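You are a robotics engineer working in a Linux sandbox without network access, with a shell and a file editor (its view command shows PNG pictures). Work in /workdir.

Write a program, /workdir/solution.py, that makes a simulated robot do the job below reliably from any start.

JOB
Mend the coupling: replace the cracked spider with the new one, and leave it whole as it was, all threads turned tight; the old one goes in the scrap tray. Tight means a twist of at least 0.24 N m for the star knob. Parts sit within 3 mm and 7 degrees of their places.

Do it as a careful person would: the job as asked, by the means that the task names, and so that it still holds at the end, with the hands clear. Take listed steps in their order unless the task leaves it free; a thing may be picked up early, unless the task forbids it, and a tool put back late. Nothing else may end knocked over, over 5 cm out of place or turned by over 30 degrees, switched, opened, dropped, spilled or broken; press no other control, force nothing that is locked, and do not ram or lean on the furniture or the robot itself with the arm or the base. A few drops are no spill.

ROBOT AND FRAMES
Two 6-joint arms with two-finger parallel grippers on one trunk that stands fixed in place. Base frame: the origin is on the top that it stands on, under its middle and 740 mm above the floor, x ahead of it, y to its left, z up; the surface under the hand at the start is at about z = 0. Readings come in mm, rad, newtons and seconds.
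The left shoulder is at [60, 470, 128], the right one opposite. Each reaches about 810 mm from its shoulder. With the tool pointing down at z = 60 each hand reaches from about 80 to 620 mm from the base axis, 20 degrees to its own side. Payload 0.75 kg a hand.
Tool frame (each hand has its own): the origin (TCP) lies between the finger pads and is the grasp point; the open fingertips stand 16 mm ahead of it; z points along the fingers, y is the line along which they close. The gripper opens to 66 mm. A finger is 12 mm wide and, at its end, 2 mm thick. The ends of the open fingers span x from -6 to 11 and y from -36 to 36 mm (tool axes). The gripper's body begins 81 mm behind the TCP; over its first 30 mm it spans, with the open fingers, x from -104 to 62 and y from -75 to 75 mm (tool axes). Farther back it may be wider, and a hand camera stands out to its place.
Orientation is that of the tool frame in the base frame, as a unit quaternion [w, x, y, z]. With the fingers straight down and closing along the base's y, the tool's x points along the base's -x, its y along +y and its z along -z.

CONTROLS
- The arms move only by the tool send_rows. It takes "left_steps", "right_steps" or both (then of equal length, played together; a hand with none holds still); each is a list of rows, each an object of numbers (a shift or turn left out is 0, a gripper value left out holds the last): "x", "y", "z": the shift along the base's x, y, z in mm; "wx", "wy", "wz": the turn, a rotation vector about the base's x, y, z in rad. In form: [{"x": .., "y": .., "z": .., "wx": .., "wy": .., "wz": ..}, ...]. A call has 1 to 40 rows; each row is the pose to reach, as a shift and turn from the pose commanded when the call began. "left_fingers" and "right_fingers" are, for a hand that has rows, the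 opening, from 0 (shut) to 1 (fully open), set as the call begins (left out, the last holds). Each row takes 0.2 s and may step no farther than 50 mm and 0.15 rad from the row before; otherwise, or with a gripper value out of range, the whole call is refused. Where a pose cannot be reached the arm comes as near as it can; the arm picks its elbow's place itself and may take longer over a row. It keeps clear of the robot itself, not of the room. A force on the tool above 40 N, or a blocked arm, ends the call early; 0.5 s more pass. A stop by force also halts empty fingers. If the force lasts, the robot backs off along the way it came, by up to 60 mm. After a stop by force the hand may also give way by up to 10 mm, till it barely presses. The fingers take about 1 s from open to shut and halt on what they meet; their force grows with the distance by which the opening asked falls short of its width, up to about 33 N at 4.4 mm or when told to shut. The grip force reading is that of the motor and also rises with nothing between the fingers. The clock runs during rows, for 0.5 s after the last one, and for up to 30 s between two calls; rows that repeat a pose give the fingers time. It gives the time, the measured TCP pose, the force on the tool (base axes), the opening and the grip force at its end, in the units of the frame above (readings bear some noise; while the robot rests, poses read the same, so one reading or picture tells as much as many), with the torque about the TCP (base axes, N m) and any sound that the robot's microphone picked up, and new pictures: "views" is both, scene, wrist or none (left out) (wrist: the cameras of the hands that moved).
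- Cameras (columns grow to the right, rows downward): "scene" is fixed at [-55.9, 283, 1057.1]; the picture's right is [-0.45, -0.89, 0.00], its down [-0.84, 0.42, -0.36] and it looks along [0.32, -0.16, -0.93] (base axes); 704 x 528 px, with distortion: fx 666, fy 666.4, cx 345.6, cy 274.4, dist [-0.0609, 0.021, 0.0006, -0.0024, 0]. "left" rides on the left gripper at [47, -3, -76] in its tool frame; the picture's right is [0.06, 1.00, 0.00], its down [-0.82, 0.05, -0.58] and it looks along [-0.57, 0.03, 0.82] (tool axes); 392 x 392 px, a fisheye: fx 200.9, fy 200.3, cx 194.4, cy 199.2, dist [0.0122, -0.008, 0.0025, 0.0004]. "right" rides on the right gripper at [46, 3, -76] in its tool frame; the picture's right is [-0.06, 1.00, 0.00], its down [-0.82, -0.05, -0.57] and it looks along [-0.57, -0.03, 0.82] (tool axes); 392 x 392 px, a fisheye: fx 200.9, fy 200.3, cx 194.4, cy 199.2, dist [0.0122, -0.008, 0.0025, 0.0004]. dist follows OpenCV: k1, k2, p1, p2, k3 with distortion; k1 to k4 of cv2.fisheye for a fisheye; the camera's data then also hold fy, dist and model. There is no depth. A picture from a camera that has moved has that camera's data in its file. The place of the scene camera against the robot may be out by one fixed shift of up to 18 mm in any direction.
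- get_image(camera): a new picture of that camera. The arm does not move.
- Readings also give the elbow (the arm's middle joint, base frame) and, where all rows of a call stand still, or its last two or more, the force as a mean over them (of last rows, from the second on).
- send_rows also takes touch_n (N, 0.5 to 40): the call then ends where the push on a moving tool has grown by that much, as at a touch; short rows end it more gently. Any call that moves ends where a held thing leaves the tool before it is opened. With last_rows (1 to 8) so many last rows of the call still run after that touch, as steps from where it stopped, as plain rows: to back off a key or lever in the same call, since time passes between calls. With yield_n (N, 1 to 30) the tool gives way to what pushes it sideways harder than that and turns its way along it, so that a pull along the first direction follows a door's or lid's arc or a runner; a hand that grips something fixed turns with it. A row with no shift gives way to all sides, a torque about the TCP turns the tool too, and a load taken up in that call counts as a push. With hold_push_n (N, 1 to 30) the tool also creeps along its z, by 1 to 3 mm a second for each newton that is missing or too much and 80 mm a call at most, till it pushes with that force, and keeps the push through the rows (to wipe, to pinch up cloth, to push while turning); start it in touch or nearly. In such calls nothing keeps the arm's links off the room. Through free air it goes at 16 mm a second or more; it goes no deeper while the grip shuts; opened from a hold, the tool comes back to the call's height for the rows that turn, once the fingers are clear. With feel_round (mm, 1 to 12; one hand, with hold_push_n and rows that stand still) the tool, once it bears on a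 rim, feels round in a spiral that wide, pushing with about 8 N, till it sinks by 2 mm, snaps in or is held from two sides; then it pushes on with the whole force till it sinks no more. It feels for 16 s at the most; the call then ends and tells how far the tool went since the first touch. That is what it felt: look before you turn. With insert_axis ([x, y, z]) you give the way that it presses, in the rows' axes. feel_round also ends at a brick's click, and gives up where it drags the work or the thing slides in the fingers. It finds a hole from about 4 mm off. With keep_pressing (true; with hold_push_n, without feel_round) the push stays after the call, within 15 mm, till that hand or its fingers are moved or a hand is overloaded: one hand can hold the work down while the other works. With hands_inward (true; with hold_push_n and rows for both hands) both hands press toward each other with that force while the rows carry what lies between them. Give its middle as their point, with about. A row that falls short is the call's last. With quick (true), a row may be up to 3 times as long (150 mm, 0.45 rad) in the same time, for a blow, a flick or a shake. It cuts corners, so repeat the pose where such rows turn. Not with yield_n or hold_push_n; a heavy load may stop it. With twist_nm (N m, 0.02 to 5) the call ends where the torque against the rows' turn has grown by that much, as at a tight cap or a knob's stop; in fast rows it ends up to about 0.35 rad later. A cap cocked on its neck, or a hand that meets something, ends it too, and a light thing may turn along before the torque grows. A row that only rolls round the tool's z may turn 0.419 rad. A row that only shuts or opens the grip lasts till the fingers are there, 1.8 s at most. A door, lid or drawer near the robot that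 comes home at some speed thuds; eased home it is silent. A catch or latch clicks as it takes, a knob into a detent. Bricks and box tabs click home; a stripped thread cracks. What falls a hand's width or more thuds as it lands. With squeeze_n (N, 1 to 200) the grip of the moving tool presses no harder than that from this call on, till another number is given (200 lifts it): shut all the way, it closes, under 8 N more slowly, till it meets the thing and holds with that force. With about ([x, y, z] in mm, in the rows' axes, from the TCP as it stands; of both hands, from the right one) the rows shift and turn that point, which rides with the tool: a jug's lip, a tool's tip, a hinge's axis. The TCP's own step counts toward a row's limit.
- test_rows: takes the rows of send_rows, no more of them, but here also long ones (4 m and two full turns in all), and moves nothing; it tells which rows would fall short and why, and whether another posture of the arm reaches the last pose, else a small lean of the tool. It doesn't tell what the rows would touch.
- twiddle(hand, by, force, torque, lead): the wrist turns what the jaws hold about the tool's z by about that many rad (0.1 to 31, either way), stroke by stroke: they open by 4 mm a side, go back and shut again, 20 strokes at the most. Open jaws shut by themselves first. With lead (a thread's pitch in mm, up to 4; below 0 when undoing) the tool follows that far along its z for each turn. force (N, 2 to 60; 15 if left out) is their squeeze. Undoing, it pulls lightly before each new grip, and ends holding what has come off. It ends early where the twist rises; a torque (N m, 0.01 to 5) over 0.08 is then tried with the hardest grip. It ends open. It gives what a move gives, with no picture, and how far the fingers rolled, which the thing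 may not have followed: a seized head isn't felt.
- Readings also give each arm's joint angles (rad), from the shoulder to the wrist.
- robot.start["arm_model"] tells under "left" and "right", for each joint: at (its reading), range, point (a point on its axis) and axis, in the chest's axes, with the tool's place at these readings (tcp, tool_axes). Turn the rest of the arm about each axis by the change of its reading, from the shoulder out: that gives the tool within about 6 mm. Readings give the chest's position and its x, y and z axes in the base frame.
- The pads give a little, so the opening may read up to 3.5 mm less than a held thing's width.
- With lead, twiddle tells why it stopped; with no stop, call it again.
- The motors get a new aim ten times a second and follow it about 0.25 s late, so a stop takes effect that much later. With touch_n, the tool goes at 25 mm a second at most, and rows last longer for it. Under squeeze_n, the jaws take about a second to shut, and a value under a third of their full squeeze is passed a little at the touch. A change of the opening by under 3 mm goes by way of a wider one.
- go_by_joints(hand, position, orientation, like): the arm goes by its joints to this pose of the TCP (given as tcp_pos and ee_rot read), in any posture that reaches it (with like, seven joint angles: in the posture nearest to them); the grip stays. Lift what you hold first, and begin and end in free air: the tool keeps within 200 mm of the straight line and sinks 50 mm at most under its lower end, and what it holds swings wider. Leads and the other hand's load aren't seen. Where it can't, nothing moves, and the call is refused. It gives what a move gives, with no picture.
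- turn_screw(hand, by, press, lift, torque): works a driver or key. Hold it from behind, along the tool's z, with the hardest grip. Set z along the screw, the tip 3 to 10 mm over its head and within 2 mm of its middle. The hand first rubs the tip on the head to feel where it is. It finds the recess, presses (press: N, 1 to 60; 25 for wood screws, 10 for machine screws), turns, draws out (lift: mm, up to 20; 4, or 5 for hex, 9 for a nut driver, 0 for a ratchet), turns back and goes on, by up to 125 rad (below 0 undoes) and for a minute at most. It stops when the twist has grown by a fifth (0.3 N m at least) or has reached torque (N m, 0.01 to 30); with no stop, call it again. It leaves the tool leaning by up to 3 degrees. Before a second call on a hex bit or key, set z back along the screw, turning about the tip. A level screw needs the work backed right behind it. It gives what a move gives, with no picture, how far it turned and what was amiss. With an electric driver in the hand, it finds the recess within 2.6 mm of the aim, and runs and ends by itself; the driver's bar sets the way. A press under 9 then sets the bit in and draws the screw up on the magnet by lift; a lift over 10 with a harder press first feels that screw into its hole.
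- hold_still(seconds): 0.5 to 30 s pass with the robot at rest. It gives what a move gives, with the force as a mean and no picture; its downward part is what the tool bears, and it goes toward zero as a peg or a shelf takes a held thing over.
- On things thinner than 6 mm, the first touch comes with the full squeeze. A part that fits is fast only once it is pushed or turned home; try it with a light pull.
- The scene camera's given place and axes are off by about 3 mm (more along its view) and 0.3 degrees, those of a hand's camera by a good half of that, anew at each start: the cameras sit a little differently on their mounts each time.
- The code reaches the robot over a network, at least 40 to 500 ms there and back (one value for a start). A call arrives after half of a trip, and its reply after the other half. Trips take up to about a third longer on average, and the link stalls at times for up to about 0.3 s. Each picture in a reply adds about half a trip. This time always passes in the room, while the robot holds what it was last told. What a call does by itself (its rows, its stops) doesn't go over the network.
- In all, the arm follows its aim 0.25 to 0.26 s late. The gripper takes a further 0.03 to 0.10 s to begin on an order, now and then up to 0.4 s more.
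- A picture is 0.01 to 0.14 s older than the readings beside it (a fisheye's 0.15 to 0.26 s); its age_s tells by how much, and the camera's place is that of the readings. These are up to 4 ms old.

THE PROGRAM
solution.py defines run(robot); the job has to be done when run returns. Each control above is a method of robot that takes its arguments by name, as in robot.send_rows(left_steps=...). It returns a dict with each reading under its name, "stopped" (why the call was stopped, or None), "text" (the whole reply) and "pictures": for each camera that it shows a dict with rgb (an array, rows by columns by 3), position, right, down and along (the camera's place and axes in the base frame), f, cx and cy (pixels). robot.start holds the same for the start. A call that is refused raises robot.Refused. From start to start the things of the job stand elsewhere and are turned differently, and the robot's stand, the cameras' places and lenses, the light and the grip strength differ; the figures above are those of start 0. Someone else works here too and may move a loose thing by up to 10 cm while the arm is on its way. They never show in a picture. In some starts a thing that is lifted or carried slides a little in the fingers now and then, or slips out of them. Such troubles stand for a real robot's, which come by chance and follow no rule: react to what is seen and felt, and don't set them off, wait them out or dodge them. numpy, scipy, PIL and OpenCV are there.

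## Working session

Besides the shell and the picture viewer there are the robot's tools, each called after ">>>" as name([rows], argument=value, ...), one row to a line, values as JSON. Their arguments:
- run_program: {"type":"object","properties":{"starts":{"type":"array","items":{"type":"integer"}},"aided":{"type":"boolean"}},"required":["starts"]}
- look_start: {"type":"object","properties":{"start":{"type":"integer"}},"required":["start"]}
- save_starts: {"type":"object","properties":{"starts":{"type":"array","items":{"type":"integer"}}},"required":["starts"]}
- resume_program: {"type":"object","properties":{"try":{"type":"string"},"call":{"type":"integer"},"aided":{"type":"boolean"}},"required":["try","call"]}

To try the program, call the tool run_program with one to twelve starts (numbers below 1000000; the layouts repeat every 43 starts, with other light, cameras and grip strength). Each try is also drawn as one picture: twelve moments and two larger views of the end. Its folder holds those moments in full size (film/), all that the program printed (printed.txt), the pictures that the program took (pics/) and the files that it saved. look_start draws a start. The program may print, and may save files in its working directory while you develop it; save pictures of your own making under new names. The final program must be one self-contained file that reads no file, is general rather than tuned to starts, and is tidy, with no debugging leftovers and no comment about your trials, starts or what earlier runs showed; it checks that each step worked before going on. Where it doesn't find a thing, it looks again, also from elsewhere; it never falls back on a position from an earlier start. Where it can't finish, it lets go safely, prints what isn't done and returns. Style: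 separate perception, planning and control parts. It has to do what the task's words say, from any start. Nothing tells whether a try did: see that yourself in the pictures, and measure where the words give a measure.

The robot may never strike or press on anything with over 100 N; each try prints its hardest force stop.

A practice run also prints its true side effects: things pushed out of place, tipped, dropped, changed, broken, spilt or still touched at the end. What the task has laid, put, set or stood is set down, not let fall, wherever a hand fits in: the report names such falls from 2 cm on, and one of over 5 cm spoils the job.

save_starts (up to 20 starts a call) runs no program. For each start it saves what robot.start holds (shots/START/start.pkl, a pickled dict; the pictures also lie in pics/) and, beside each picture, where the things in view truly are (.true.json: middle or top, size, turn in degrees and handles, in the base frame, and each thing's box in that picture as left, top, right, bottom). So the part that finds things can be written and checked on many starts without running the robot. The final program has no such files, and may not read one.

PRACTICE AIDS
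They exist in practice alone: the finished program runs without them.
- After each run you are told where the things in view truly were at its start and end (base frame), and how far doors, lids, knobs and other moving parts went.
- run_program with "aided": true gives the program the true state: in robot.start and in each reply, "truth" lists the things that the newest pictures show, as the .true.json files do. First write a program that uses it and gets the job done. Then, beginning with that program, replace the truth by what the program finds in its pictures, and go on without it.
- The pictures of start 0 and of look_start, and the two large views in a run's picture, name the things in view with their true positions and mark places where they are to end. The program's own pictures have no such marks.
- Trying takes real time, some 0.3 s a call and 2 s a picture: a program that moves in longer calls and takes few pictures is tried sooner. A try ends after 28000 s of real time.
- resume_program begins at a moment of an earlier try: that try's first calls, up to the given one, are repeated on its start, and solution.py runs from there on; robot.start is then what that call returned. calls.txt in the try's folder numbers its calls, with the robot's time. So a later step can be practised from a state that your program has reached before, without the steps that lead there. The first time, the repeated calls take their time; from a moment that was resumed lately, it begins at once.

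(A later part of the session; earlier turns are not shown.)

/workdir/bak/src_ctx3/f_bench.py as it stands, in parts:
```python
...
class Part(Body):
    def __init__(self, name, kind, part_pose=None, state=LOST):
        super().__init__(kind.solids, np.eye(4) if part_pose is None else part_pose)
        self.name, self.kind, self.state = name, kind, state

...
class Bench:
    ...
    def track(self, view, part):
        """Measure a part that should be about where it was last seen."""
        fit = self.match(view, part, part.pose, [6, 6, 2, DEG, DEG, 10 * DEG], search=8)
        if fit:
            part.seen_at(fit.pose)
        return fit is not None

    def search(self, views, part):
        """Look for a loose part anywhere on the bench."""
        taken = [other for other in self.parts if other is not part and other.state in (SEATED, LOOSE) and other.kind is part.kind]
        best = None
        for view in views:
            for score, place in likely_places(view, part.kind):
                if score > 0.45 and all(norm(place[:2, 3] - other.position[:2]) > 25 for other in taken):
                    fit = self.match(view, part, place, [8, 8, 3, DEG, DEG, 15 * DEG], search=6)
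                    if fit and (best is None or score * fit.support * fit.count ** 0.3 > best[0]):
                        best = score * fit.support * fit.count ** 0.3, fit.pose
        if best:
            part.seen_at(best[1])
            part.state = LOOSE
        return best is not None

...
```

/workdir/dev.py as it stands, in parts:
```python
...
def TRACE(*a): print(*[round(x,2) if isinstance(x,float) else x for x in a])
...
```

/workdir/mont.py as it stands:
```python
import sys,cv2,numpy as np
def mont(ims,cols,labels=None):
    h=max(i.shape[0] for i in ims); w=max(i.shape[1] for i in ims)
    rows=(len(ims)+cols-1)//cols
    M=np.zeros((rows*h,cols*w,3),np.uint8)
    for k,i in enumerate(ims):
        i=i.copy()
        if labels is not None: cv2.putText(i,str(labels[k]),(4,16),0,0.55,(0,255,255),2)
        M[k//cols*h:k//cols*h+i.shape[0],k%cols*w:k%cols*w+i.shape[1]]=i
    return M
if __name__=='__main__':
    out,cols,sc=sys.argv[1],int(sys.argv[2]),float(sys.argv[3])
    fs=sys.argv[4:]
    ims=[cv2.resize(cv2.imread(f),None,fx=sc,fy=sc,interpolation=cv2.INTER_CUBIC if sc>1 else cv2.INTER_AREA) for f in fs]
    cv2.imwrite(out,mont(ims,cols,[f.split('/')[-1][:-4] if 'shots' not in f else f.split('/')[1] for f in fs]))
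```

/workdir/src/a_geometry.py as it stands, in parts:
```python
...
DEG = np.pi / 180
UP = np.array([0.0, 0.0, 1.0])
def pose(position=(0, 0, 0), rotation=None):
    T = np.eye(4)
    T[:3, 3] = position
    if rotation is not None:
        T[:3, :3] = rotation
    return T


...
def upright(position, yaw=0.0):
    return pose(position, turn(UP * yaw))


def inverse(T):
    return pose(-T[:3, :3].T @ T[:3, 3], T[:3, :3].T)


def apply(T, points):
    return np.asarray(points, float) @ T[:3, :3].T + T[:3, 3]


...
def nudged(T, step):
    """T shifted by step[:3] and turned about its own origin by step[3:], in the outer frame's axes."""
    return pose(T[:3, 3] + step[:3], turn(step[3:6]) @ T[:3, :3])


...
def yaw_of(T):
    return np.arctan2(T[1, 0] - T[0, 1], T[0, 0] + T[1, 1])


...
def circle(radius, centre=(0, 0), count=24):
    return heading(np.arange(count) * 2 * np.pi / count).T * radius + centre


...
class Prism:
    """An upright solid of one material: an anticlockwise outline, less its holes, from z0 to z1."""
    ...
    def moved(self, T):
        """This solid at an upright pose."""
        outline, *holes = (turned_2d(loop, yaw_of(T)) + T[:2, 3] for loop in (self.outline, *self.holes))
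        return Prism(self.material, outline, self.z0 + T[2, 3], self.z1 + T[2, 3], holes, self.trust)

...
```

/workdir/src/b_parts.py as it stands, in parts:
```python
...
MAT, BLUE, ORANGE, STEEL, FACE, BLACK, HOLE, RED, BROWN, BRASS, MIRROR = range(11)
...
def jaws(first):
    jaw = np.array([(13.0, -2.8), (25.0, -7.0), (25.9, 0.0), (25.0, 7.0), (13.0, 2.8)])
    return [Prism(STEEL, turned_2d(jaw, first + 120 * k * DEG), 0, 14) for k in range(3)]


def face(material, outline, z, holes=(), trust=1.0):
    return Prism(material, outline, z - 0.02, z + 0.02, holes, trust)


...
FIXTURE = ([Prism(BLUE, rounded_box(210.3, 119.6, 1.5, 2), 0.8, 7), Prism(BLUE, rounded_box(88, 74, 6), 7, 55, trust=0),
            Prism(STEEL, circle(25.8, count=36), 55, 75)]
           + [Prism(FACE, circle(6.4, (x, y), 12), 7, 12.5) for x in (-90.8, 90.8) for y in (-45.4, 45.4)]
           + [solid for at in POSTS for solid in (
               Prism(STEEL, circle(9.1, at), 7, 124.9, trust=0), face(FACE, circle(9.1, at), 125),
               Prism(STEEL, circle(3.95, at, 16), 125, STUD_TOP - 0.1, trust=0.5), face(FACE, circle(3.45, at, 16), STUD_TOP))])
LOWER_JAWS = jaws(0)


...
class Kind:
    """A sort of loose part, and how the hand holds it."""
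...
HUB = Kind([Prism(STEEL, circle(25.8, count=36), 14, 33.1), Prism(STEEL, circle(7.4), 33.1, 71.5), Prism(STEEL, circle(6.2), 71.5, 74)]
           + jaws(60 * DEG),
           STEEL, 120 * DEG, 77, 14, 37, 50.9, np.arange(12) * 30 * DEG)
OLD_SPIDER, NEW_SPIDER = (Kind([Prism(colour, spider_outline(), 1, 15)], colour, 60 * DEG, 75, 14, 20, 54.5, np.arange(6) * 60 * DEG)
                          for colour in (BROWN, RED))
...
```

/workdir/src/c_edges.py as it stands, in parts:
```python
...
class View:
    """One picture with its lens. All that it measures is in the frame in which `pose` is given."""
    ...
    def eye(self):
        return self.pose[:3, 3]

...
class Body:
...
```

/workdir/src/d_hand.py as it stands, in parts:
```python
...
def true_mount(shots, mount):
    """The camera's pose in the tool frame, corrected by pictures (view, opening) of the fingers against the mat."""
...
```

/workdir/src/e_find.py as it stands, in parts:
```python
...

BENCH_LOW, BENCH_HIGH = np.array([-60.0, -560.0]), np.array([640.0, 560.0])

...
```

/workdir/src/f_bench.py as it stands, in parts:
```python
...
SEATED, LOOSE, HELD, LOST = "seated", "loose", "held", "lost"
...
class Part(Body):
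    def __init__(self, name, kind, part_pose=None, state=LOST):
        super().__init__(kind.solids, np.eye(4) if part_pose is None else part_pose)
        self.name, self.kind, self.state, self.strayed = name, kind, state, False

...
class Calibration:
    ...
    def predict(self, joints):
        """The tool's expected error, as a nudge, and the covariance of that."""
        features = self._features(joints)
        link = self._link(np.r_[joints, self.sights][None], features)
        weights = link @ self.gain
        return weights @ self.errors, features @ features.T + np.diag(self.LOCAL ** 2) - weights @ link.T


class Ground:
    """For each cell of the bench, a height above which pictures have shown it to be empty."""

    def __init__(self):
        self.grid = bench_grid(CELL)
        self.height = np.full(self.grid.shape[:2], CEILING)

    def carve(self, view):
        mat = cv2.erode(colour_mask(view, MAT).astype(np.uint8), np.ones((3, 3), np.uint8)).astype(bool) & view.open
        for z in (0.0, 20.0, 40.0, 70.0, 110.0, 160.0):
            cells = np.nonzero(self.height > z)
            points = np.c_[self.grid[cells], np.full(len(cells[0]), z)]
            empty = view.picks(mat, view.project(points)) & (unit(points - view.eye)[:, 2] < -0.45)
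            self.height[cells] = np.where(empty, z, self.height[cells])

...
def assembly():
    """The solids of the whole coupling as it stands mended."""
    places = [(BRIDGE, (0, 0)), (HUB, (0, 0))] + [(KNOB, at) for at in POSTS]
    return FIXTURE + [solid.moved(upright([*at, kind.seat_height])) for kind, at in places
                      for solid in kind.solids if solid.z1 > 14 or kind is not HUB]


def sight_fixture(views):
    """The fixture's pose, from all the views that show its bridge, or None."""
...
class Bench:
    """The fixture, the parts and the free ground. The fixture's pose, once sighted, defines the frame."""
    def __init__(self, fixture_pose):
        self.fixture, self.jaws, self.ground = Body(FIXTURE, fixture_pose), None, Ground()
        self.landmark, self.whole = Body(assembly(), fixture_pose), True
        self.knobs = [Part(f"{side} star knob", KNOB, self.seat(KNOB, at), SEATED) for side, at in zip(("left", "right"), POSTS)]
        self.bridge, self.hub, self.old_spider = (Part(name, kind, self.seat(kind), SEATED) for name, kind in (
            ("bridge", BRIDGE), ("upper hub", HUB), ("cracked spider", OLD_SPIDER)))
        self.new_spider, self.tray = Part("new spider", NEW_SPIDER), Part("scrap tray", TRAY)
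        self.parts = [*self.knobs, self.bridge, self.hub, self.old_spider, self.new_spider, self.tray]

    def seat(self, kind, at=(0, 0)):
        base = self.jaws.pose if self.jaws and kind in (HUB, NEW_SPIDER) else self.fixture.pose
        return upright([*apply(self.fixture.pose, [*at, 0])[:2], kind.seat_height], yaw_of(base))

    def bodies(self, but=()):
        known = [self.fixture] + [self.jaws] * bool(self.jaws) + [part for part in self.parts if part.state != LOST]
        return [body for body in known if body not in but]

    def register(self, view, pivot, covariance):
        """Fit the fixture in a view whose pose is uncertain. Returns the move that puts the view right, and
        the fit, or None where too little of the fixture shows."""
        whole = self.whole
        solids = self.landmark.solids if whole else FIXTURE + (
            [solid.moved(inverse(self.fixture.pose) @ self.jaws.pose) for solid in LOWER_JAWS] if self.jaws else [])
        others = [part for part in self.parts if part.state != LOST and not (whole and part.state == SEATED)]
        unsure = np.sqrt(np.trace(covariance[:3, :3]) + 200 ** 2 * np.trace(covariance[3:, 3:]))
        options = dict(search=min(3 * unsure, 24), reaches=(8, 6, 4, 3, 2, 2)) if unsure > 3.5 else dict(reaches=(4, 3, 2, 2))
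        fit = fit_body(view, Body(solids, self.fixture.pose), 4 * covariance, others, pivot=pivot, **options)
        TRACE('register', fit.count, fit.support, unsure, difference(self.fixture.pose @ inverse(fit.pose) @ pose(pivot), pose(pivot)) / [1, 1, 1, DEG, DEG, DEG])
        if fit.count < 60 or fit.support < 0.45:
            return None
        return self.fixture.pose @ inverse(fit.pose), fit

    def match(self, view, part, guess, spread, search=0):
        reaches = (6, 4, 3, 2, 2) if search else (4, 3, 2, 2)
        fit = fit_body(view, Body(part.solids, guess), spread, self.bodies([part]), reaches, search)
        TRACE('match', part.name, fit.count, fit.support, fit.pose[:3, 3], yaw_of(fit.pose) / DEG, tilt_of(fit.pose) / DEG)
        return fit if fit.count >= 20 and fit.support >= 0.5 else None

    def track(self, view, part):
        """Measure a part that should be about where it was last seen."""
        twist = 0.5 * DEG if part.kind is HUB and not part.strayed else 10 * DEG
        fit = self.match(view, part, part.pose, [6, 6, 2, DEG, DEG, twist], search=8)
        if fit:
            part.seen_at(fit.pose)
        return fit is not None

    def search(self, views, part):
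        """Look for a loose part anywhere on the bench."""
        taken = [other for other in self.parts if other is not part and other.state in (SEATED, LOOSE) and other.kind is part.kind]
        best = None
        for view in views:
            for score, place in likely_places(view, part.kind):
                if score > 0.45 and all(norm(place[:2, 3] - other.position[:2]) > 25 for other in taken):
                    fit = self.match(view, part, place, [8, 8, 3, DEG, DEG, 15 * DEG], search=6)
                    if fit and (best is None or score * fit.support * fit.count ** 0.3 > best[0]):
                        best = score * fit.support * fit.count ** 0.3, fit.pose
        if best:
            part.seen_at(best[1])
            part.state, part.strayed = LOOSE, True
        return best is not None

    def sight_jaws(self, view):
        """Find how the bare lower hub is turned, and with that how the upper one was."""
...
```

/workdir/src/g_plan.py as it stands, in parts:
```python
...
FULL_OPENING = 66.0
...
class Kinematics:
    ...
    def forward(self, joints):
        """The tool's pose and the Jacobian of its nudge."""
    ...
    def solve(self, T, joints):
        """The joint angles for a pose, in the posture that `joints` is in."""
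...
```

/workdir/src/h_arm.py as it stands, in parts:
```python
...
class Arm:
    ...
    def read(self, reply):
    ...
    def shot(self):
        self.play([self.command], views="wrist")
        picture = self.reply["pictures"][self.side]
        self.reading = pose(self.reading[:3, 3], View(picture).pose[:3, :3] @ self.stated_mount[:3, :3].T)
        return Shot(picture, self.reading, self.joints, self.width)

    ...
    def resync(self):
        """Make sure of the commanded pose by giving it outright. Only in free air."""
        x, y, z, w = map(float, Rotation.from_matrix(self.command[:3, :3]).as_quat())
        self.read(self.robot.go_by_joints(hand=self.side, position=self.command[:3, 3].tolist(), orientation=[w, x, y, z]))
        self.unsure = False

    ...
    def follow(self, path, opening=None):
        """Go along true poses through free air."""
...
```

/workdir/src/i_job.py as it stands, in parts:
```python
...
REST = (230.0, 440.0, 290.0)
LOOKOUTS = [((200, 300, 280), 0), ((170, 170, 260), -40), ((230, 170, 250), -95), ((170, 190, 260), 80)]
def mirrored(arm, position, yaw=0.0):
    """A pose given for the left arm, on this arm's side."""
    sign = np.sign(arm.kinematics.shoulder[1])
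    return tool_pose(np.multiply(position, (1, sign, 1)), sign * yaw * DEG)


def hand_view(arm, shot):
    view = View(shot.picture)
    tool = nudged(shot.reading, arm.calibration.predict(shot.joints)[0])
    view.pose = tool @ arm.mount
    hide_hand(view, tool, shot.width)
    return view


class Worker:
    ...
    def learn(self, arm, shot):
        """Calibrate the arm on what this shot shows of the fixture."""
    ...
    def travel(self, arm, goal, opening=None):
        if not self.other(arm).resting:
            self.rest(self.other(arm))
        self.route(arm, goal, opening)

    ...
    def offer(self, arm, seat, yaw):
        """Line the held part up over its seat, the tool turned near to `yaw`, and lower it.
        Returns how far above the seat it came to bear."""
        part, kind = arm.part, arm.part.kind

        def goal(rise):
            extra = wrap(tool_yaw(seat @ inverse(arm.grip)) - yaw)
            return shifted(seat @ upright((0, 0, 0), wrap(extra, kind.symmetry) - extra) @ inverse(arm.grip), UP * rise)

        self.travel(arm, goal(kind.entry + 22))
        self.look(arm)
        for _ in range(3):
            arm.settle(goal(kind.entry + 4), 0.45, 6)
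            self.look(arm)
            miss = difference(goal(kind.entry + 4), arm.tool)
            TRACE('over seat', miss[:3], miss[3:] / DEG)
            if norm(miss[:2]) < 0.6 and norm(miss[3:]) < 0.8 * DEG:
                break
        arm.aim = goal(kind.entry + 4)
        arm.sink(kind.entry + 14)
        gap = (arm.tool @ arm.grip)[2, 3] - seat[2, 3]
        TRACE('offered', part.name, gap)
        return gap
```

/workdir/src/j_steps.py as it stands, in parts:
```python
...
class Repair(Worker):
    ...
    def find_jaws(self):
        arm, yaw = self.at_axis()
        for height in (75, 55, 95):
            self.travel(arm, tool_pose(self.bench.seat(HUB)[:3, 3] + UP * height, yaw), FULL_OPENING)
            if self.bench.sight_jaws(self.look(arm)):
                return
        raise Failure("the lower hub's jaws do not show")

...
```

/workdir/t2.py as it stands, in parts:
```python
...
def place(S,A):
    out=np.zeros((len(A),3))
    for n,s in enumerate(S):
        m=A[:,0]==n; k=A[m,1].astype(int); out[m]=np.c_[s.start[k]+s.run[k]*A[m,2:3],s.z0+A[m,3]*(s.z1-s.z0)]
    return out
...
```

```bash
cd /workdir && cat src/j_steps.py devhook.py; cat tr.sh summ.py dev.py
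```

```text
# ======================================================================================
# Control, part 3: the steps of the repair. Each can be tried again, and then goes on with what is left of it.
# ======================================================================================

STROKE = 300 * DEG    # five lobes of a knob
SNUG, TIGHT = 0.2, 0.5


class Repair(Worker):
    def steps(self):
        bench = self.bench
        yield from ((f"take off the {knob.name}", partial(self.take_off_knob, knob)) for knob in bench.knobs)
        yield from ((f"take off the {part.name}", partial(self.take_off, part)) for part in (bench.bridge, bench.hub))
        yield "put the cracked spider in the scrap tray", partial(self.scrap, bench.old_spider)
        yield "find the jaws of the lower hub", self.find_jaws
        yield from ((f"fit the {part.name}", partial(self.fit, part)) for part in (bench.new_spider, bench.hub, bench.bridge))
        yield from ((f"screw the {knob.name} tight", partial(self.screw_on, knob, at)) for knob, at in zip(bench.knobs, POSTS))
        yield "move the hands clear", self.stand_clear

    def at_axis(self):
        """The arm for all work at the coupling's axis, and its tool's yaw there: the fingers then keep well away from the posts."""
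        fixture = self.bench.fixture.pose
        arm = self.nearest_arm(self.bench.seat(BRIDGE)[:3, 3])
        azimuth = arm.kinematics.azimuth(fixture[:3, 3])
        return arm, azimuth + wrap(yaw_of(fixture) - azimuth, np.pi)

    def put_by(self, part):
        if part.state == HELD:
            self.park(self.holder(part))
        if part.state == LOST:
            self.hunt(part)

    # ---- taking apart ----

    def take_off_knob(self, knob):
        if knob.state == SEATED:
            self.unscrew(self.nearest_arm(knob.position + UP * 60), knob)
        self.put_by(knob)

    def reach_for_knob(self, arm, knob, sense):
        """Get round the knob with as much of the wrist's turn ahead, in this sense, as its lobes allow."""
        back = arm.kinematics.azimuth(knob.position) - sense * (ROLL_LIMIT - 32 * DEG) - yaw_of(knob.pose)
        self.reach_for(arm, knob, back - wrap(back, KNOB.symmetry))
        self.clasp(arm, knob)

    def turn_knob(self, arm, knob, sense, step=ROW_ROLL, **options):
        """One stroke, to the end of the wrist's turn."""
        before = arm.joints[-1]
        arm.ease(UP * sense * 0.5)
        stopped = arm.roll(sense * ROLL_LIMIT - arm.kinematics.roll(arm.tool), step, **options)
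        travel = sense * PITCH * abs(arm.joints[-1] - before) / (2 * np.pi)
        knob.pose = upright(knob.position + UP * travel, tool_yaw(arm.tool))
        TRACE('stroke', knob.position[2], arm.tool[:3, 3], arm.twist, arm.force, arm.joints[-1])
        return stopped

    def grip_anew(self, arm, knob, sense):
        arm.roll(-sense * STROKE, opening=KNOB.grip_width + 15, wait=2)
        goal = upright(knob.position, tool_yaw(arm.tool)) @ grip_on(KNOB)
        miss = difference(goal, arm.tool)
        TRACE('back', miss[:3])
        if norm(miss[:2]) > 1.5 or abs(miss[2]) > 2.5:
            arm.settle(goal, 1.2, 3)
        self.clasp(arm, knob)

    def unscrew(self, arm, knob):
        self.reach_for_knob(arm, knob, 1)
        for _ in range(14):
            self.turn_knob(arm, knob, 1)
            if knob.position[2] > THREAD_START:
                height = arm.tool[2, 3]
                arm.rise(7, 3.5)
                TRACE('pull', arm.tool[2, 3] - height, arm.force)
                if arm.tool[2, 3] > height + 3:
                    return self.lift(arm, knob, 14)
                arm.ease()
            self.grip_anew(arm, knob, 1)
        raise Failure(f"the {knob.name} does not come off")

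    def lift_out(self, part):
        arm, yaw = self.at_axis()
        self.pick_up(arm, part, yaw - yaw_of(self.bench.fixture.pose))

    def take_off(self, part):
        if part.state == SEATED:
            self.lift_out(part)
        self.put_by(part)

    def scrap(self, part):
        tray = self.bench.tray
        if part.state == SEATED:
            arm, yaw = self.at_axis()
            self.travel(arm, tool_pose(part.position + UP * 90, yaw))
            fit = self.bench.match(self.look(arm), part, part.pose, [1.5, 1.5, 5, 0.15, 0.15, 0.1], 6)
            if fit:
                part.seen_at(fit.pose)
            self.lift_out(part)
        if tray.state == LOST:
            self.hunt(tray)
        arm = self.holder(part)
        if arm is None or plan_drop(self.bench, part, arm.grip, arm.kinematics) is None:
            arm = self.nearest_arm(tray.position)
            self.fetch(arm, part, part.kind.grip_yaws)
        for rise, limit in ((2 * HOVER, 25), (HOVER, 6)):
            place = plan_drop(self.bench, part, arm.grip, arm.kinematics)
            if place is None:
                raise Failure("the scrap tray is out of reach")
            self.travel(arm, shifted(place @ inverse(arm.grip), UP * rise))
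            if self.sight(arm, tray) > limit:
                raise Mishap("the scrap tray has been moved")
        self.lower(arm, place)
        if np.any(np.abs(apply(inverse(tray.pose), part.position)[:2]) > (40, 25)):
            raise Mishap(f"the {part.name} does not lie in the tray")

    # ---- putting together ----

    def find_jaws(self):
        arm, yaw = self.at_axis()
        for height in (75, 55, 95):
            self.travel(arm, tool_pose(self.bench.seat(HUB)[:3, 3] + UP * height, yaw), FULL_OPENING)
            if self.bench.sight_jaws(self.look(arm)):
                return
        raise Failure("the lower hub's jaws do not show")

    def fit(self, part):
        (arm, yaw), seat = self.at_axis(), self.bench.seat(part.kind)
        self.fetch(arm, part, yaw - yaw_of(seat) + np.arange(0, 2 * np.pi - 0.1, part.kind.symmetry))
        if self.offer(arm, seat, yaw) > 2.5:
            raise Mishap(f"the {part.name} did not go home")
        self.let_go(arm, part, SEATED)
        part.pose = seat @ upright((0, 0, 0), 0)
        off = self.sight(arm, part)
        TRACE('seated', part.name, off, part.position - seat[:3, 3])

    def screw_on(self, knob, at):
        seat = self.bench.seat(KNOB, at)
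        arm = self.nearest_arm(seat[:3, 3] + UP * 60)
        if knob.state == SEATED:
            self.reach_for_knob(arm, knob, -1)
        else:
            self.fetch(arm, knob, KNOB.grip_yaws)
            yaw = arm.kinematics.azimuth(seat[:3, 3]) + ROLL_LIMIT - 10 * DEG
            if self.offer(arm, upright(seat[:3, 3], yaw - tool_yaw(inverse(arm.grip))), yaw) > THREAD_START + 2.5 - seat[2, 3]:
                raise Mishap(f"the {knob.name} did not go onto its stud")
            knob.pose, knob.state, arm.part = upright([*seat[:2, 3], THREAD_START - 0.5], tool_yaw(arm.tool)), SEATED, None
        for _ in range(14):
            near_end = knob.position[2] < seat[2, 3] + 2.0
            if self.turn_knob(arm, knob, -1, 0.25 if near_end else ROW_ROLL, twist_nm=SNUG, may_stop=True) and self.tighten(arm):
                break
            self.grip_anew(arm, knob, -1)
        else:
            raise Mishap(f"the {knob.name} does not get tight")
        arm.play([arm.command] * 3, KNOB.grip_width + 15)
        arm.rise(HOVER)
        self.sight(arm, knob)
        TRACE('seated', knob.name, knob.position - seat[:3, 3])

    def tighten(self, arm):
        """Turn on in small steps till the twist is reached. False if the wrist's turn ends first."""
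        twists = [0.0]
        while np.mean(twists[-2:]) < TIGHT:
            if len(twists) > 40 or arm.kinematics.roll(arm.tool) < -ROLL_LIMIT - 8 * DEG:
                return False
            arm.roll(-0.035)
            twists.append(arm.twist)
        TRACE('tight', np.array(twists), arm.width)
        arm.roll(0.05)
        return True

    def stand_clear(self):
        for arm in sorted(self.arms, key=lambda arm: arm.resting):
            if not arm.resting:
                self.rest(arm)


def attempt(repair, step, tries=8):
    for left in reversed(range(tries)):
        try:
            return step()
        except Mishap as mishap:
            TRACE('MISHAP', mishap)
            if not left:
                raise
            with contextlib.suppress(Mishap):
                repair.draw_back()


def run(robot):
    repair = Repair(robot)
    repair.survey()
    for name, step in repair.steps():
        TRACE('STEP', name, repair.arms[0].reply['clock'], repair.arms[1].reply['clock'])
        attempt(repair, step)
    print("The coupling is mended.")

import pickle,time,traceback
np.set_printoptions(precision=2,suppress=True,linewidth=200)
OUT=open('trace.txt','w',buffering=1)
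def TRACE(*a): print(f'[{len(LOG)}]',*[round(float(x),2) if isinstance(x,(float,np.floating)) else x for x in a],file=OUT)
LOG=[]; SEEN=set()
class Spy:
    def __init__(s,robot): s.r=robot; s.start=robot.start; s.Refused=robot.Refused; s.f=open('log.pkl','wb'); pickle.dump(robot.start,s.f); s.truth(robot.start)
    def truth(s,r):
        for t in r.get('truth') or []:
            if 'centre' in t and any(w in t['name'] for w in('spider','hub','bridge','knob','tray','leaflet')):
                k=(t['name'],tuple(t['centre']),t['yaw'],t['tilt'])
                if k not in SEEN: SEEN.add(k); TRACE('   TRUTH',*k,t['foot_top_z'])
    def __getattr__(s,n):
        def call(**k):
            r=getattr(s.r,n)(**k); LOG.append(n); pickle.dump((n,k,r),s.f); s.f.flush()
            extra=[l for l in r['text'].split('\n') if not l.startswith(('left_','right_','chest','left j','right j','clock','stops so far','truth'))]
            if r.get('stopped') or any(w in r['text'] for w in('sound','heard','thud','crack:','click')):
                TRACE('EVENT',n,r.get('clock'),' | '.join(extra)[:260])
            s.truth(r)
            return r
        return call
_look=Worker.look; LOOKS=open('looks.pkl','wb')
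def look(self,arm,*a,**k):
    v=_look(self,arm,*a,**k); b=self.bench
    pickle.dump(dict(call=len(LOG),side=arm.side,view=v.pose,tool=arm.tool,width=arm.width,joints=arm.joints,reading=arm.reading,held=arm.part.name if arm.part else None,grip=arm.grip,fixture=b.fixture.pose,jaws=b.jaws.pose if b.jaws else None,parts={p.name:(p.state,p.pose) for p in b.parts},ground=b.ground.height.astype(np.uint16) if len(LOG)%10==0 else None),LOOKS); LOOKS.flush()
    return v
Worker.look=look
_run=run
def run(robot):
    try: _run(Spy(robot))
    except Exception:
        TRACE('FAILED',traceback.format_exc()); print(traceback.format_exc()[-150:])
    TRACE('CPU',time.process_time())
#!/bin/bash
# tr.sh run from to [exclude-regex] [width]
awk -v a=$2 -v b=$3 '{ if (match($0,/^\[[0-9]+\]/)) n=substr($0,2,RLENGTH-2)+0; if (n>=a && n<=b) print }' /workdir/runs/$1/trace.txt | grep -v -E "${4:-settle|register|  sink}" | cut -c1-${5:-170}
import sys,glob,re
for d in sorted(glob.glob(f'/workdir/runs/{sys.argv[1]}*'),key=lambda d:int(d.split('start')[1])):
    L=open(d+'/trace.txt').read().split('\n'); print('==',d.split('/')[-1],[l for l in L if ' F [' in l][:1], 'last:',[l for l in L if 'STEP' in l][-1:][0][:60] if any('STEP' in l for l in L) else '')
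    for i,l in enumerate(L):
        if re.search('MISHAP|HUNT|EVENT',l) and 'torque grew' not in l: print('   ',l[:int(sys.argv[2]) if len(sys.argv)>2 else 150])
        if 'FAILED' in l: print('   ',l[:15],[x for x in L[i:] if x and not x.startswith((' ','['))][-1:])
import pickle,sys,glob,json,time,os
for _f in sorted(glob.glob('/workdir/src/*.py')): exec(compile(open(_f).read(),_f,'exec'))
np.set_printoptions(precision=2,suppress=True,linewidth=200)
from mont import mont
def draw(view,bodies,sc=3,others=(),edges=True):
    im=cv2.resize(view.rgb[...,::-1].astype(np.uint8),None,fx=sc,fy=sc,interpolation=cv2.INTER_CUBIC)
    m=cv2.resize(view.open.astype(np.uint8),None,fx=sc,fy=sc,interpolation=cv2.INTER_NEAREST)
    cs,_=cv2.findContours(m,cv2.RETR_LIST,cv2.CHAIN_APPROX_NONE); cv2.drawContours(im,cs,-1,(255,0,255),1)
    for b in bodies:
        o=outline_of(view,b,[x for x in list(bodies)+list(others) if x is not b])
        if len(o.points)==0: continue
        px,ac=o.in_picture(view,b.pose); off,w=find_edges(view,px,ac,o.steps,2)
        for p,f,ww in zip(px,off,w):
            c=(0,255,0) if ww>0.3 and abs(f)<1 else (0,0,255)
            q=np.rint((p+0.5)*sc-0.5).astype(int); im[max(q[1],0):q[1]+2,max(q[0],0):q[0]+2]=c
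    return im
def loadpic(path):
    p=json.load(open(path[:-4]+'.json')); p['rgb']=cv2.imread(path)[...,::-1]; return p
def loadlog(d):
    f=open(glob.glob(f'/workdir/runs/{d}*')[0]+'/log.pkl','rb'); out=[]
    try:
        while True: out.append(pickle.load(f))
    except (EOFError,pickle.UnpicklingError): pass
    return out
def TRACE(*a): print(*[round(x,2) if isinstance(x,float) else x for x in a])
KINDS={'left star knob':KNOB,'right star knob':KNOB,'bridge':BRIDGE,'upper hub':HUB,'cracked spider':OLD_SPIDER,'new spider':NEW_SPIDER,'scrap tray':TRAY}
def loadlooks(run):
    L=loadlog(run+'/..' if False else run) if False else None
    d='/workdir/runs/'+run; out=[]; L=[]
    for name,dst in (('log.pkl',L),('looks.pkl',out)):
        f=open(d+'/'+name,'rb')
        try:
            while True: dst.append(pickle.load(f))
        except (EOFError,pickle.UnpicklingError): pass
    for k in out: r=L[k['call']][2]; k['pic']=r['pictures'][k['side']]; k['truth']=r.get('truth'); k['run']=run
    return out
def scene_of(k):
    v=View(k['pic']); v.pose=k['view']; hide_hand(v,k['tool'],k['width'])
    b=Bench(k['fixture'])
    if k['jaws'] is not None: b.jaws=Body(LOWER_JAWS,k['jaws'])
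    for p in b.parts: p.state,p.pose=k['parts'][p.name]
    return v,b,{p.name:p for p in b.parts}
def crop(im,v,point,size,sc=3):
    x,y=(v.project(point)[0]*sc).astype(int); im=cv2.copyMakeBorder(im,size,size,size,size,cv2.BORDER_CONSTANT); return im[y+size//2:y+size//2+size,x+size//2:x+size//2+size]
```

View /workdir/start0/pics/000_scene.png

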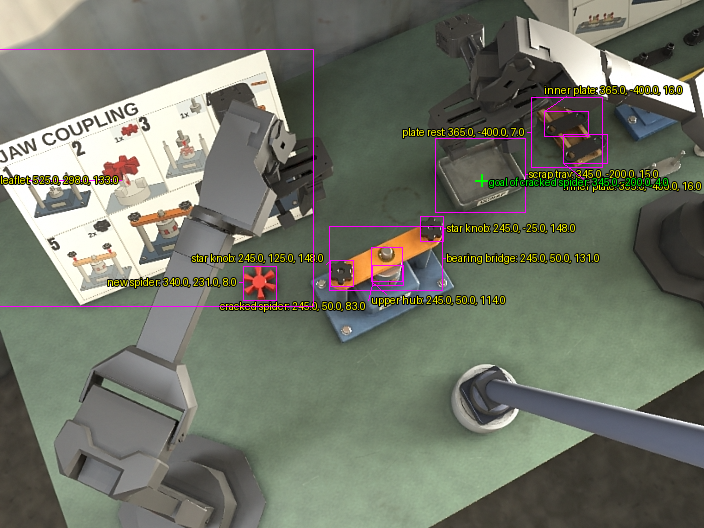

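```bash
cd /workdir && ls runs | tail -20 && python3 summ.py 013 130 | head -120
```

```text
008_start21
009_start21
010_start21
010_start3
010_start5
011_start0
011_start21
012_start21
013_start0
013_start1
013_start10
013_start11
013_start2
013_start3
013_start4
013_start5
013_start6
013_start7
013_start8
013_start9
== 013_start0 ['[22] F [251.57  56.92   0.  ] -87.97'] last: [184] STEP put the cracked spider in the scrap tray 404.0 32
    [223] FAILED Tr ['<run_path>.Failure: the scrap tray is out of reach']
== 013_start1 ['[22] F [245.98  28.79   0.  ] -92.13'] last: [273] STEP fit the upper hub 612.4 542.3
    [280] MISHAP the upper hub has been moved
    [291] MISHAP the upper hub is not where it was
    [293] HUNT upper hub
    [317] MISHAP the upper hub did not go home
    [328] MISHAP the upper hub did not go home
    [337] MISHAP the upper hub did not go home
    [346] MISHAP the upper hub did not go home
    [358] MISHAP the upper hub did not go home
    [368] MISHAP the upper hub did not go home
    [368] FAILED Tr ['<run_path>.Mishap: the upper hub did not go home']
== 013_start2 ['[22] F [242.34 -48.92   0.  ] -91.12'] last: [180] STEP put the cracked spider in the scrap tray 175.1 38
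    [194] FAILED Tr ['<run_path>.Failure: the scrap tray is out of reach']
== 013_start3 ['[22] F [256.73 -74.58   0.  ] -90.0'] last: [215] STEP fit the new spider 240.5 543.5
    [270] EVENT send_rows 669.3 right hand out of reach, approached as far as the arm can: row 1 (row 1: joint 2 at its end (1 is at t
    [270] MISHAP the right arm was stopped: stopped in row 2 (right hand): the force on the tool passed its limit at 40 N (the reading
    [274] EVENT go_by_joints 677.5 stopped (right hand): the force on the tool passed its limit at 40 N (the readings are from after t
    [305] EVENT send_rows 744.9 right hand out of reach, approached as far as the arm can: row 3 (row 3: the arm is stretched; short b
    [305] MISHAP the right arm was stopped: stopped in row 3 (right hand): the force on the tool passed its limit at 40 N (the reading
    [335] MISHAP the new spider did not go home
    [347] MISHAP the new spider did not go home
    [358] MISHAP the new spider did not go home
    [375] MISHAP the new spider did not go home
    [388] MISHAP the new spider did not go home
    [400] MISHAP the new spider did not go home
    [400] FAILED Tr ['<run_path>.Mishap: the new spider did not go home']
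== 013_start4 ['[22] F [293.16  97.03   0.  ] -90.29'] last: [236] STEP fit the new spider 515.5 509.6
    [259] MISHAP the new spider did not go home
    [271] MISHAP the new spider did not go home
    [283] MISHAP the new spider did not go home
    [293] MISHAP the new spider did not go home
    [305] MISHAP the new spider did not go home
    [318] MISHAP the new spider did not go home
    [329] MISHAP the new spider did not go home
    [345] MISHAP the new spider did not go home
    [345] FAILED Tr ['<run_path>.Mishap: the new spider did not go home']
== 013_start5 ['[22] F [313.2   99.14   0.  ] -90.84'] last: [299] STEP fit the upper hub 664.0 600.2
    [143] MISHAP the place for the right star knob is not free
    [172] MISHAP the place for the bridge is not free
    [176] MISHAP the place for the bridge is not free
    [180] MISHAP the place for the bridge is not free
    [304] MISHAP the upper hub has been moved
    [335] MISHAP the upper hub did not go home
    [353] MISHAP the upper hub did not go home
    [362] MISHAP the upper hub did not go home
    [371] MISHAP the upper hub did not go home
    [396] MISHAP the upper hub did not go home
    [413] MISHAP the upper hub did not go home
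    [422] MISHAP the upper hub did not go home
    [422] FAILED Tr ['<run_path>.Mishap: the upper hub did not go home']
== 013_start6 ['[22] F [215.26 -64.24   0.  ] -90.68'] last: [154] STEP take off the bridge 209.4 341.6
    [177] MISHAP the bridge is not where it was
    [179] HUNT bridge
    [197] FAILED Tr ['<run_path>.Failure: the bridge was not found']
== 013_start7 ['[22] F [285.81 -55.99   0.  ] -89.32'] last: [242] STEP fit the upper hub 191.7 510.8
    [265] MISHAP the upper hub did not go home
    [275] MISHAP the upper hub did not go home
    [286] MISHAP the upper hub did not go home
    [296] MISHAP the upper hub did not go home
    [310] MISHAP the upper hub did not go home
    [322] MISHAP the upper hub did not go home
    [334] MISHAP the upper hub did not go home
    [345] MISHAP the upper hub did not go home
    [345] FAILED Tr ['<run_path>.Mishap: the upper hub did not go home']
== 013_start8 ['[22] F [241.77  47.75   0.  ] -93.63'] last: [493] STEP move the hands clear 844.6 990.3
    [292] MISHAP the upper hub did not go home
    [303] MISHAP the upper hub did not go home
== 013_start9 ['[22] F [304.25  -6.75   0.  ] -91.37'] last: [505] STEP move the hands clear 914.0 1044.7
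    [265] MISHAP the new spider has been moved
== 013_start10 ['[22] F [255.84 -42.82   0.  ] -88.61'] last: [523] STEP move the hands clear 1056.1 1222.5
== 013_start11 ['[22] F [211.22 -68.14   0.  ] -89.85'] last: [228] STEP fit the new spider 233.8 542.1
    [276] MISHAP the fingers did not close rightly on the new spider
    [301] MISHAP the fingers did not close rightly on the new spider
    [326] MISHAP the fingers did not close rightly on the new spider
    [351] MISHAP the fingers did not close rightly on the new spider
    [376] MISHAP the fingers did not close rightly on the new spider
    [401] MISHAP the fingers did not close rightly on the new spider
    [426] MISHAP the fingers did not close rightly on the new spider
    [451] MISHAP the fingers did not close rightly on the new spider
    [451] FAILED Tr ['<run_path>.Mishap: the fingers did not close rightly on the new spider']
```

```bash
cd /workdir && cp -r src bak/src_ctx3 && python3 - <<'EOF'
import re
def sub(f,a,b,n=1):
    p='/workdir/src/'+f; s=open(p).read()
    assert s.count(a)>=1,(f,a)
    assert n==0 or s.count(a)==n,(f,a,s.count(a))
    open(p,'w').write(s.replace(a,b))
# parts
s=open('src/b_parts.py').read()
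s=re.sub(r'def jaws\(first\):.*?\n\n\n','',s,flags=re.S)
s=s.replace('LOWER_JAWS = jaws(0)\n','')
s=s.replace('Prism(STEEL, circle(25.8, count=36), 55, 75)]','Prism(STEEL, circle(25.8, count=36), 55, 75), Prism(STEEL, circle(25), 75, 89, trust=0)]')
s=re.sub(r'HUB = Kind\(.*?jaws\(60 \* DEG\),\n','HUB = Kind([Prism(MIRROR, circle(26, count=36), 0, 32.6, trust=0), face(STEEL, circle(26, count=36), 32.75),\n            Prism(STEEL, circle(7.3), 32.75, 70), face(STEEL, circle(6.7), 74)],\n',s,flags=re.S)
open('src/b_parts.py','w').write(s)
sub('e_find.py','np.array([-60.0, -560.0])','np.array([-120.0, -560.0])')
# bench
sub('f_bench.py','self.name, self.kind, self.state, self.strayed = name, kind, state, False','self.name, self.kind, self.state = name, kind, state')
sub('f_bench.py','''for kind, at in places
                      for solid in kind.solids if solid.z1 > 14 or kind is not HUB]''','for kind, at in places for solid in kind.solids]')
sub('f_bench.py','self.fixture, self.jaws, self.ground = Body(FIXTURE, fixture_pose), None, Ground()','self.fixture, self.ground = Body(FIXTURE, fixture_pose), Ground()')
sub('f_bench.py','''        base = self.jaws.pose if self.jaws and kind in (HUB, NEW_SPIDER) else self.fixture.pose
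        return upright([*apply(self.fixture.pose, [*at, 0])[:2], kind.seat_height], yaw_of(base))''','''        return self.fixture.pose @ pose([*at, kind.seat_height])''')
sub('f_bench.py','[self.fixture] + [self.jaws] * bool(self.jaws) + [part','[self.fixture] + [part')
sub('f_bench.py','''        whole = self.whole
        solids = self.landmark.solids if whole else FIXTURE + (
            [solid.moved(inverse(self.fixture.pose) @ self.jaws.pose) for solid in LOWER_JAWS] if self.jaws else [])
        others = [part for part in self.parts if part.state != LOST and not (whole and part.state == SEATED)]''','''        solids = self.landmark.solids if self.whole else FIXTURE
        others = [part for part in self.parts if part.state != LOST and not (self.whole and part.state == SEATED)]''')
sub('f_bench.py','''        twist = 0.5 * DEG if part.kind is HUB and not part.strayed else 10 * DEG
        fit = self.match(view, part, part.pose, [6, 6, 2, DEG, DEG, twist], search=8)''','''        fit = self.match(view, part, part.pose, [6, 6, 2, DEG, DEG, 10 * DEG], search=8)''')
sub('f_bench.py','''        reaches = (6, 4, 3, 2, 2) if search else (4, 3, 2, 2)
''','''        if part.kind is HUB:   # it looks the same however it is turned
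            guess, spread = guess @ upright((0, 0, 0), yaw_of(part.pose) - yaw_of(guess)), [*spread[:5], 1e-4]
        reaches = (6, 4, 3, 2, 2) if search else (4, 3, 2, 2)
''')
sub('f_bench.py','part.state, part.strayed = LOOSE, True','part.state = LOOSE')
s=open('src/f_bench.py').read()
s=re.sub(r'    def sight_jaws.*?return True\n\n','',s,flags=re.S)
open('src/f_bench.py','w').write(s)
sub('i_job.py','''        self.travel(arm, goal(kind.entry + 22))''','''        self.travel(arm, goal(kind.entry + 22))''')
sub('j_steps.py','''        yield "find the jaws of the lower hub", self.find_jaws\n''','')
s=open('src/j_steps.py').read()
s=re.sub(r'    def find_jaws.*?do not show"\)\n\n','',s,flags=re.S)
open('src/j_steps.py','w').write(s)
s=open('devhook.py').read().replace("jaws=b.jaws.pose if b.jaws else None,",""); open('devhook.py','w').write(s)
s=open('dev.py').read().replace("    if k['jaws'] is not None: b.jaws=Body(LOWER_JAWS,k['jaws'])\n",""); open('dev.py','w').write(s)
EOF
grep -n "TRUTH new spider" runs/013_start9/trace.txt | head -5; cat replay.py; grep -h " fixture \| F \[" runs/013_start3/trace.txt | head -12; grep -h "TRUTH bearing" runs/013_start*/trace.txt | grep '^\[0\]'
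```

```text
1:[0]    TRUTH new spider (286.0, 268.0, 8.0) -23.0 0 [0.0, 16.0]
389:[249]    TRUTH new spider (288.0, 266.0, 30.0) -23.0 0 [22.0, 39.0]
391:[250]    TRUTH new spider (288.0, 266.0, 31.0) -23.0 0 [22.0, 39.0]
396:[251]    TRUTH new spider (155.0, 20.0, 58.0) -89.0 2 [48.0, 67.0]
399:[253]    TRUTH new spider (156.0, 20.0, 15.0) -89.0 3 [5.0, 24.0]
import sys,os,pickle,runpy,shutil
run,sol=sys.argv[1],os.path.abspath(sys.argv[2]); d='/workdir/runs/'+run; f=open(d+'/log.pkl','rb'); L=[]
try:
    while True: L.append(pickle.load(f))
except Exception: pass
tmp='/tmp/rp_'+run; os.makedirs(tmp,exist_ok=True); os.chdir(tmp)
class R:
    start=L[0]; Refused=KeyError; i=0
    def __getattr__(s,n):
        def call(**k):
            R.i+=1; assert L[R.i][0]==n,(R.i,n); return L[R.i][2]
        return call
runpy.run_path(sol)['run'](R()); shutil.copy('looks.pkl',d); os.remove('log.pkl')
[22] fixture 95 0.81 [252.58 -62.24  -1.22] 91.99
[22] fixture 230 0.79 [250.56 -61.5   -0.25] 91.06
[22] fixture 126 0.88 [256.73 -75.47 -18.54] 89.86
[22] fixture 225 0.85 [261.58 -74.58  -7.95] 89.84
[22] fixture 260 0.88 [256.5  -72.99 -10.31] 89.8
[22] fixture 172 0.82 [260.79 -75.33 -10.08] 89.44
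[22] F [256.73 -74.58   0.  ] -90.0
[0]    TRUTH bearing bridge (245.0, 50.0, 131.0) -90.0 0 [125.0, 137.0]
[0]    TRUTH bearing bridge (245.0, 50.0, 131.0) -90.0 0 [125.0, 137.0]
[0]    TRUTH bearing bridge (245.0, -50.0, 131.0) -90.0 0 [125.0, 137.0]
[0]    TRUTH bearing bridge (195.0, -50.0, 131.0) -90.0 0 [125.0, 137.0]
[0]    TRUTH bearing bridge (245.0, -50.0, 131.0) -90.0 0 [125.0, 137.0]
[0]    TRUTH bearing bridge (245.0, -50.0, 131.0) -90.0 0 [125.0, 137.0]
[0]    TRUTH bearing bridge (295.0, 100.0, 131.0) -90.0 0 [125.0, 137.0]
[0]    TRUTH bearing bridge (295.0, 100.0, 131.0) -90.0 0 [125.0, 137.0]
[0]    TRUTH bearing bridge (195.0, -50.0, 131.0) -90.0 0 [125.0, 137.0]
[0]    TRUTH bearing bridge (295.0, -50.0, 131.0) -90.0 0 [125.0, 137.0]
[0]    TRUTH bearing bridge (245.0, 50.0, 131.0) -90.0 0 [125.0, 137.0]
[0]    TRUTH bearing bridge (295.0, 0.0, 131.0) -90.0 0 [125.0, 137.0]
```

```bash
cd /workdir && grep -n "TRUTH new spider\|match new spider\|MISHAP" runs/013_start9/trace.txt | cut -c1-140 | head -40
```

```text
1:[0]    TRUTH new spider (286.0, 268.0, 8.0) -23.0 0 [0.0, 16.0]
27:[23] match new spider 54 0.83 [300.5 265.5   0. ] 35.66 0.14
28:[23] match new spider 49 0.78 [300.92 264.46   0.44] 35.98 0.03
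29:[23] match new spider 63 0.84 [301.65 264.63   0.37] 36.12 0.33
30:[23] match new spider 47 0.9 [300.73 263.1    1.33] 35.87 0.13
31:[23] match new spider 20 0.91 [302.9  258.91   1.04] 35.52 0.07
32:[23] match new spider 43 0.84 [301.21 263.24  -0.07] 36.04 0.1
378:[241] match new spider 96 0.87 [300.6  264.63  -1.43] -24.42 0.41
382:[244] match new spider 121 0.88 [300.31 264.82  -1.61] -24.4 0.55
386:[247] match new spider 127 0.85 [300.27 264.74  -2.16] -24.22 1.16
389:[249]    TRUTH new spider (288.0, 266.0, 30.0) -23.0 0 [22.0, 39.0]
391:[250]    TRUTH new spider (288.0, 266.0, 31.0) -23.0 0 [22.0, 39.0]
396:[251]    TRUTH new spider (155.0, 20.0, 58.0) -89.0 2 [48.0, 67.0]
399:[253]    TRUTH new spider (156.0, 20.0, 15.0) -89.0 3 [5.0, 24.0]
401:[254]    TRUTH new spider (155.0, 20.0, 18.0) -89.0 3 [8.0, 27.0]
403:[255]    TRUTH new spider (155.0, 21.0, 14.0) -89.0 3 [5.0, 24.0]
405:[256]    TRUTH new spider (155.0, 19.0, 12.0) -89.0 3 [3.0, 22.0]
407:[257]    TRUTH new spider (155.0, 19.0, 10.0) -89.0 3 [0.0, 20.0]
409:[258]    TRUTH new spider (155.0, 19.0, 9.0) -89.0 3 [0.0, 19.0]
411:[259]    TRUTH new spider (154.0, 18.0, 10.0) -89.0 3 [1.0, 20.0]
412:[260]    TRUTH new spider (154.0, 18.0, 8.0) -88.0 0 [0.0, 16.0]
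414:[262] match new spider 86 0.8 [163.38  13.7   -3.68] -90.07 0.16
418:[264]    TRUTH new spider (134.0, 69.0, 8.0) -86.0 0 [0.0, 16.0]
420:[265] match new spider 11 0.1 [168.53  17.38  -3.49] -97.87 0.21
421:[265] match new spider 79 0.93 [143.78  67.28  -1.27] 33.44 0.29
422:[265] MISHAP the new spider has been moved
426:[269] match new spider 111 0.97 [143.56  66.68  -2.48] -87.38 0.6
430:[272] match new spider 133 0.98 [143.57  66.66  -2.61] -87.6 0.79
434:[275] match new spider 137 0.93 [143.7   66.87  -2.65] -87.13 1.19
437:[277]    TRUTH new spider (133.0, 69.0, 25.0) -86.0 0 [17.0, 33.0]
442:[279]    TRUTH new spider (295.0, -1.0, 117.0) -30.0 3 [107.0, 127.0]
445:[281]    TRUTH new spider (297.0, -2.0, 98.0) -30.0 3 [88.0, 108.0]
447:[282]    TRUTH new spider (294.0, -1.0, 100.0) -30.0 3 [90.0, 110.0]
449:[283]    TRUTH new spider (295.0, 0.0, 103.0) -30.0 3 [93.0, 112.0]
451:[284]    TRUTH new spider (295.0, -1.0, 103.0) -30.0 3 [93.0, 113.0]
456:[286]    TRUTH new spider (295.0, 0.0, 101.0) -30.0 3 [91.0, 111.0]
458:[287]    TRUTH new spider (295.0, 0.0, 99.0) -30.0 2 [89.0, 109.0]
460:[288]    TRUTH new spider (295.0, 0.0, 95.0) -30.0 3 [85.0, 105.0]
462:[289]    TRUTH new spider (295.0, 0.0, 92.0) -30.0 3 [82.0, 102.0]
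464:[290]    TRUTH new spider (295.0, 0.0, 89.0) -30.0 3 [80.0, 99.0]
```

```bash
cd /workdir && python3 - <<'EOF'
import re
def sub(f,a,b,n=1):
    p='/workdir/src/'+f; s=open(p).read()
    assert s.count(a)>=1,(f,a)
    assert n==0 or s.count(a)==n,(f,a,s.count(a))
    open(p,'w').write(s.replace(a,b))
sub('f_bench.py','''        return weights @ self.errors, features @ features.T + np.diag(self.LOCAL ** 2) - weights @ link.T
''','''        return weights @ self.errors, features @ features.T + np.diag(self.LOCAL ** 2) - weights @ link.T

    def frame_effect(self, pivot):
        """What the errors gain where the fixture is thought to be shifted along x or y, or turned about the pivot."""
        tools = [self.kinematics.forward(place[:6])[0][:3, 3] for place in self.places]
        return np.vstack([np.zeros((0, 3))] + [np.c_[np.eye(6)[:, :2], np.r_[np.cross(UP, tool - pivot), UP]] for tool in tools])


def best_frame(fixture_pose, calibrations):
    """The fixture's pose that leaves the arms the likeliest errors. The calibrations are changed to suit."""
    effects = [calibration.frame_effect(fixture_pose[:3, 3]) for calibration in calibrations]
    information = np.diag([1e-3, 1e-3, 100]) + sum(H.T @ own.gain @ H for H, own in zip(effects, calibrations))
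    x, y, yaw = change = -np.linalg.solve(information, sum(H.T @ own.gain @ own.errors for H, own in zip(effects, calibrations)))
    for H, own in zip(effects, calibrations):
        own.errors = own.errors + H @ change
    return nudged(fixture_pose, np.array([x, y, 0, 0, 0, yaw]))
''')
EOF
cat > t12.py <<'EOF'
from dev import *
import dev
def quiet(*a): pass
dev.TRACE=quiet; TRACE=quiet
import builtins
P='/tmp/sv013.pkl'
res={}
for st in range(12):
    f=open(f'runs/013_start{st}/log.pkl','rb'); L=[pickle.load(f) for _ in range(26)]
    class R:
        start=L[0]; i=0
        def __getattr__(s,n):
            def call(**k):
                R.i+=1; assert L[R.i][0]==n,(R.i,n); return L[R.i][2]
            return call
    w=Worker(R())
    for arm in w.arms: arm.follow([mirrored(arm, REST)], FULL_OPENING)
    shots=[]
    for arm in w.arms:
        arm.resync(); own=[]
        for position,yaw in LOOKOUTS:
            arm.follow([mirrored(arm, position, yaw)]); own.append(arm.shot())
        arm.follow([mirrored(arm, REST)])
        arm.mount,q=true_mount([(View(s.picture),s.width) for s in own],arm.stated_mount); shots+=[(arm,s) for s in own]
    F=sight_fixture([hand_view(a,s) for a,s in shots]); w.bench=Bench(F)
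    for a,s in shots: w.learn(a,s)
    tr=[t for t in L[0]['truth'] if t['name']=='bearing bridge'][0]['centre']
    view=View(w.robot.get_image(camera='scene')['pictures']['scene'])
    found=w.bench.register(view,F[:3,3],np.diag(np.square([8,8,8,0.003,0.003,0.015])))
    sc=None
    if found: S=found[1].pose; sc=np.r_[S[:2,3]-tr[:2],S[2,3],yaw_of(S)/DEG+90]
    G=best_frame(F,[a.calibration for a in w.arms])
    print(st,[a.calibration.sights for a in w.arms],'F',np.r_[F[:2,3]-tr[:2],yaw_of(F)/DEG+90],'G',np.r_[G[:2,3]-tr[:2],yaw_of(G)/DEG+90],'scene',sc,flush=True)
EOF
python3 t12.py
```

```text
0 [4, 4] F [5.75 4.59 1.69] G [8.81 1.63 0.52] scene [16.66  5.87 -3.34  0.47]
1 [4, 3] F [  0.93 -21.61  -2.1 ] G [-4.09 -1.8  -0.29] scene [ 14.83  -7.04 -11.83   0.08]
2 [3, 4] F [-2.62  1.11 -1.09] G [ 4.46 -4.15 -0.32] scene [  7.33 -25.98 -11.5   -0.26]
3 [3, 4] F [ 10.64 -23.99   0.27] G [3.6  1.8  0.92] scene [ 4.94 -7.81  0.9   0.08]
4 [4, 2] F [-1.43 -3.04 -0.36] G [ 1.56 -0.52 -0.23] scene [ 9.41 -5.72 -2.26 -0.1 ]
5 [4, 2] F [18.3  -1.31 -0.83] G [-0.33 -1.3  -0.34] scene [14.52 27.   -8.16 -0.11]
6 [4, 4] F [ 20.01 -13.91  -0.78] G [ 3.55  2.13 -0.02] scene [-4.02 -2.41 -4.63 -0.45]
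7 [2, 4] F [-9.17 -6.25  0.42] G [-0.03  5.32 -0.03] scene [16.67 -2.66 -1.17  0.01]
8 [4, 3] F [-3.09 -2.87 -3.61] G [ 4.52 -2.16 -0.76] scene [ 5.7  -9.28  0.01 -0.32]
9 [4, 4] F [ 9.25 -6.6  -1.39] G [-5.72 -0.39 -0.21] scene [ 5.23 -9.88 -0.72  0.06]
10 [3, 4] F [10.86  7.57  1.38] G [-7.26  2.59  0.38] scene [ 1.09 -3.17 -7.46  0.24]
11 [2, 4] F [ 16.19 -17.94   0.14] G [6.34 6.32 0.21] scene [-5.86 -2.08  7.39  0.  ]
```

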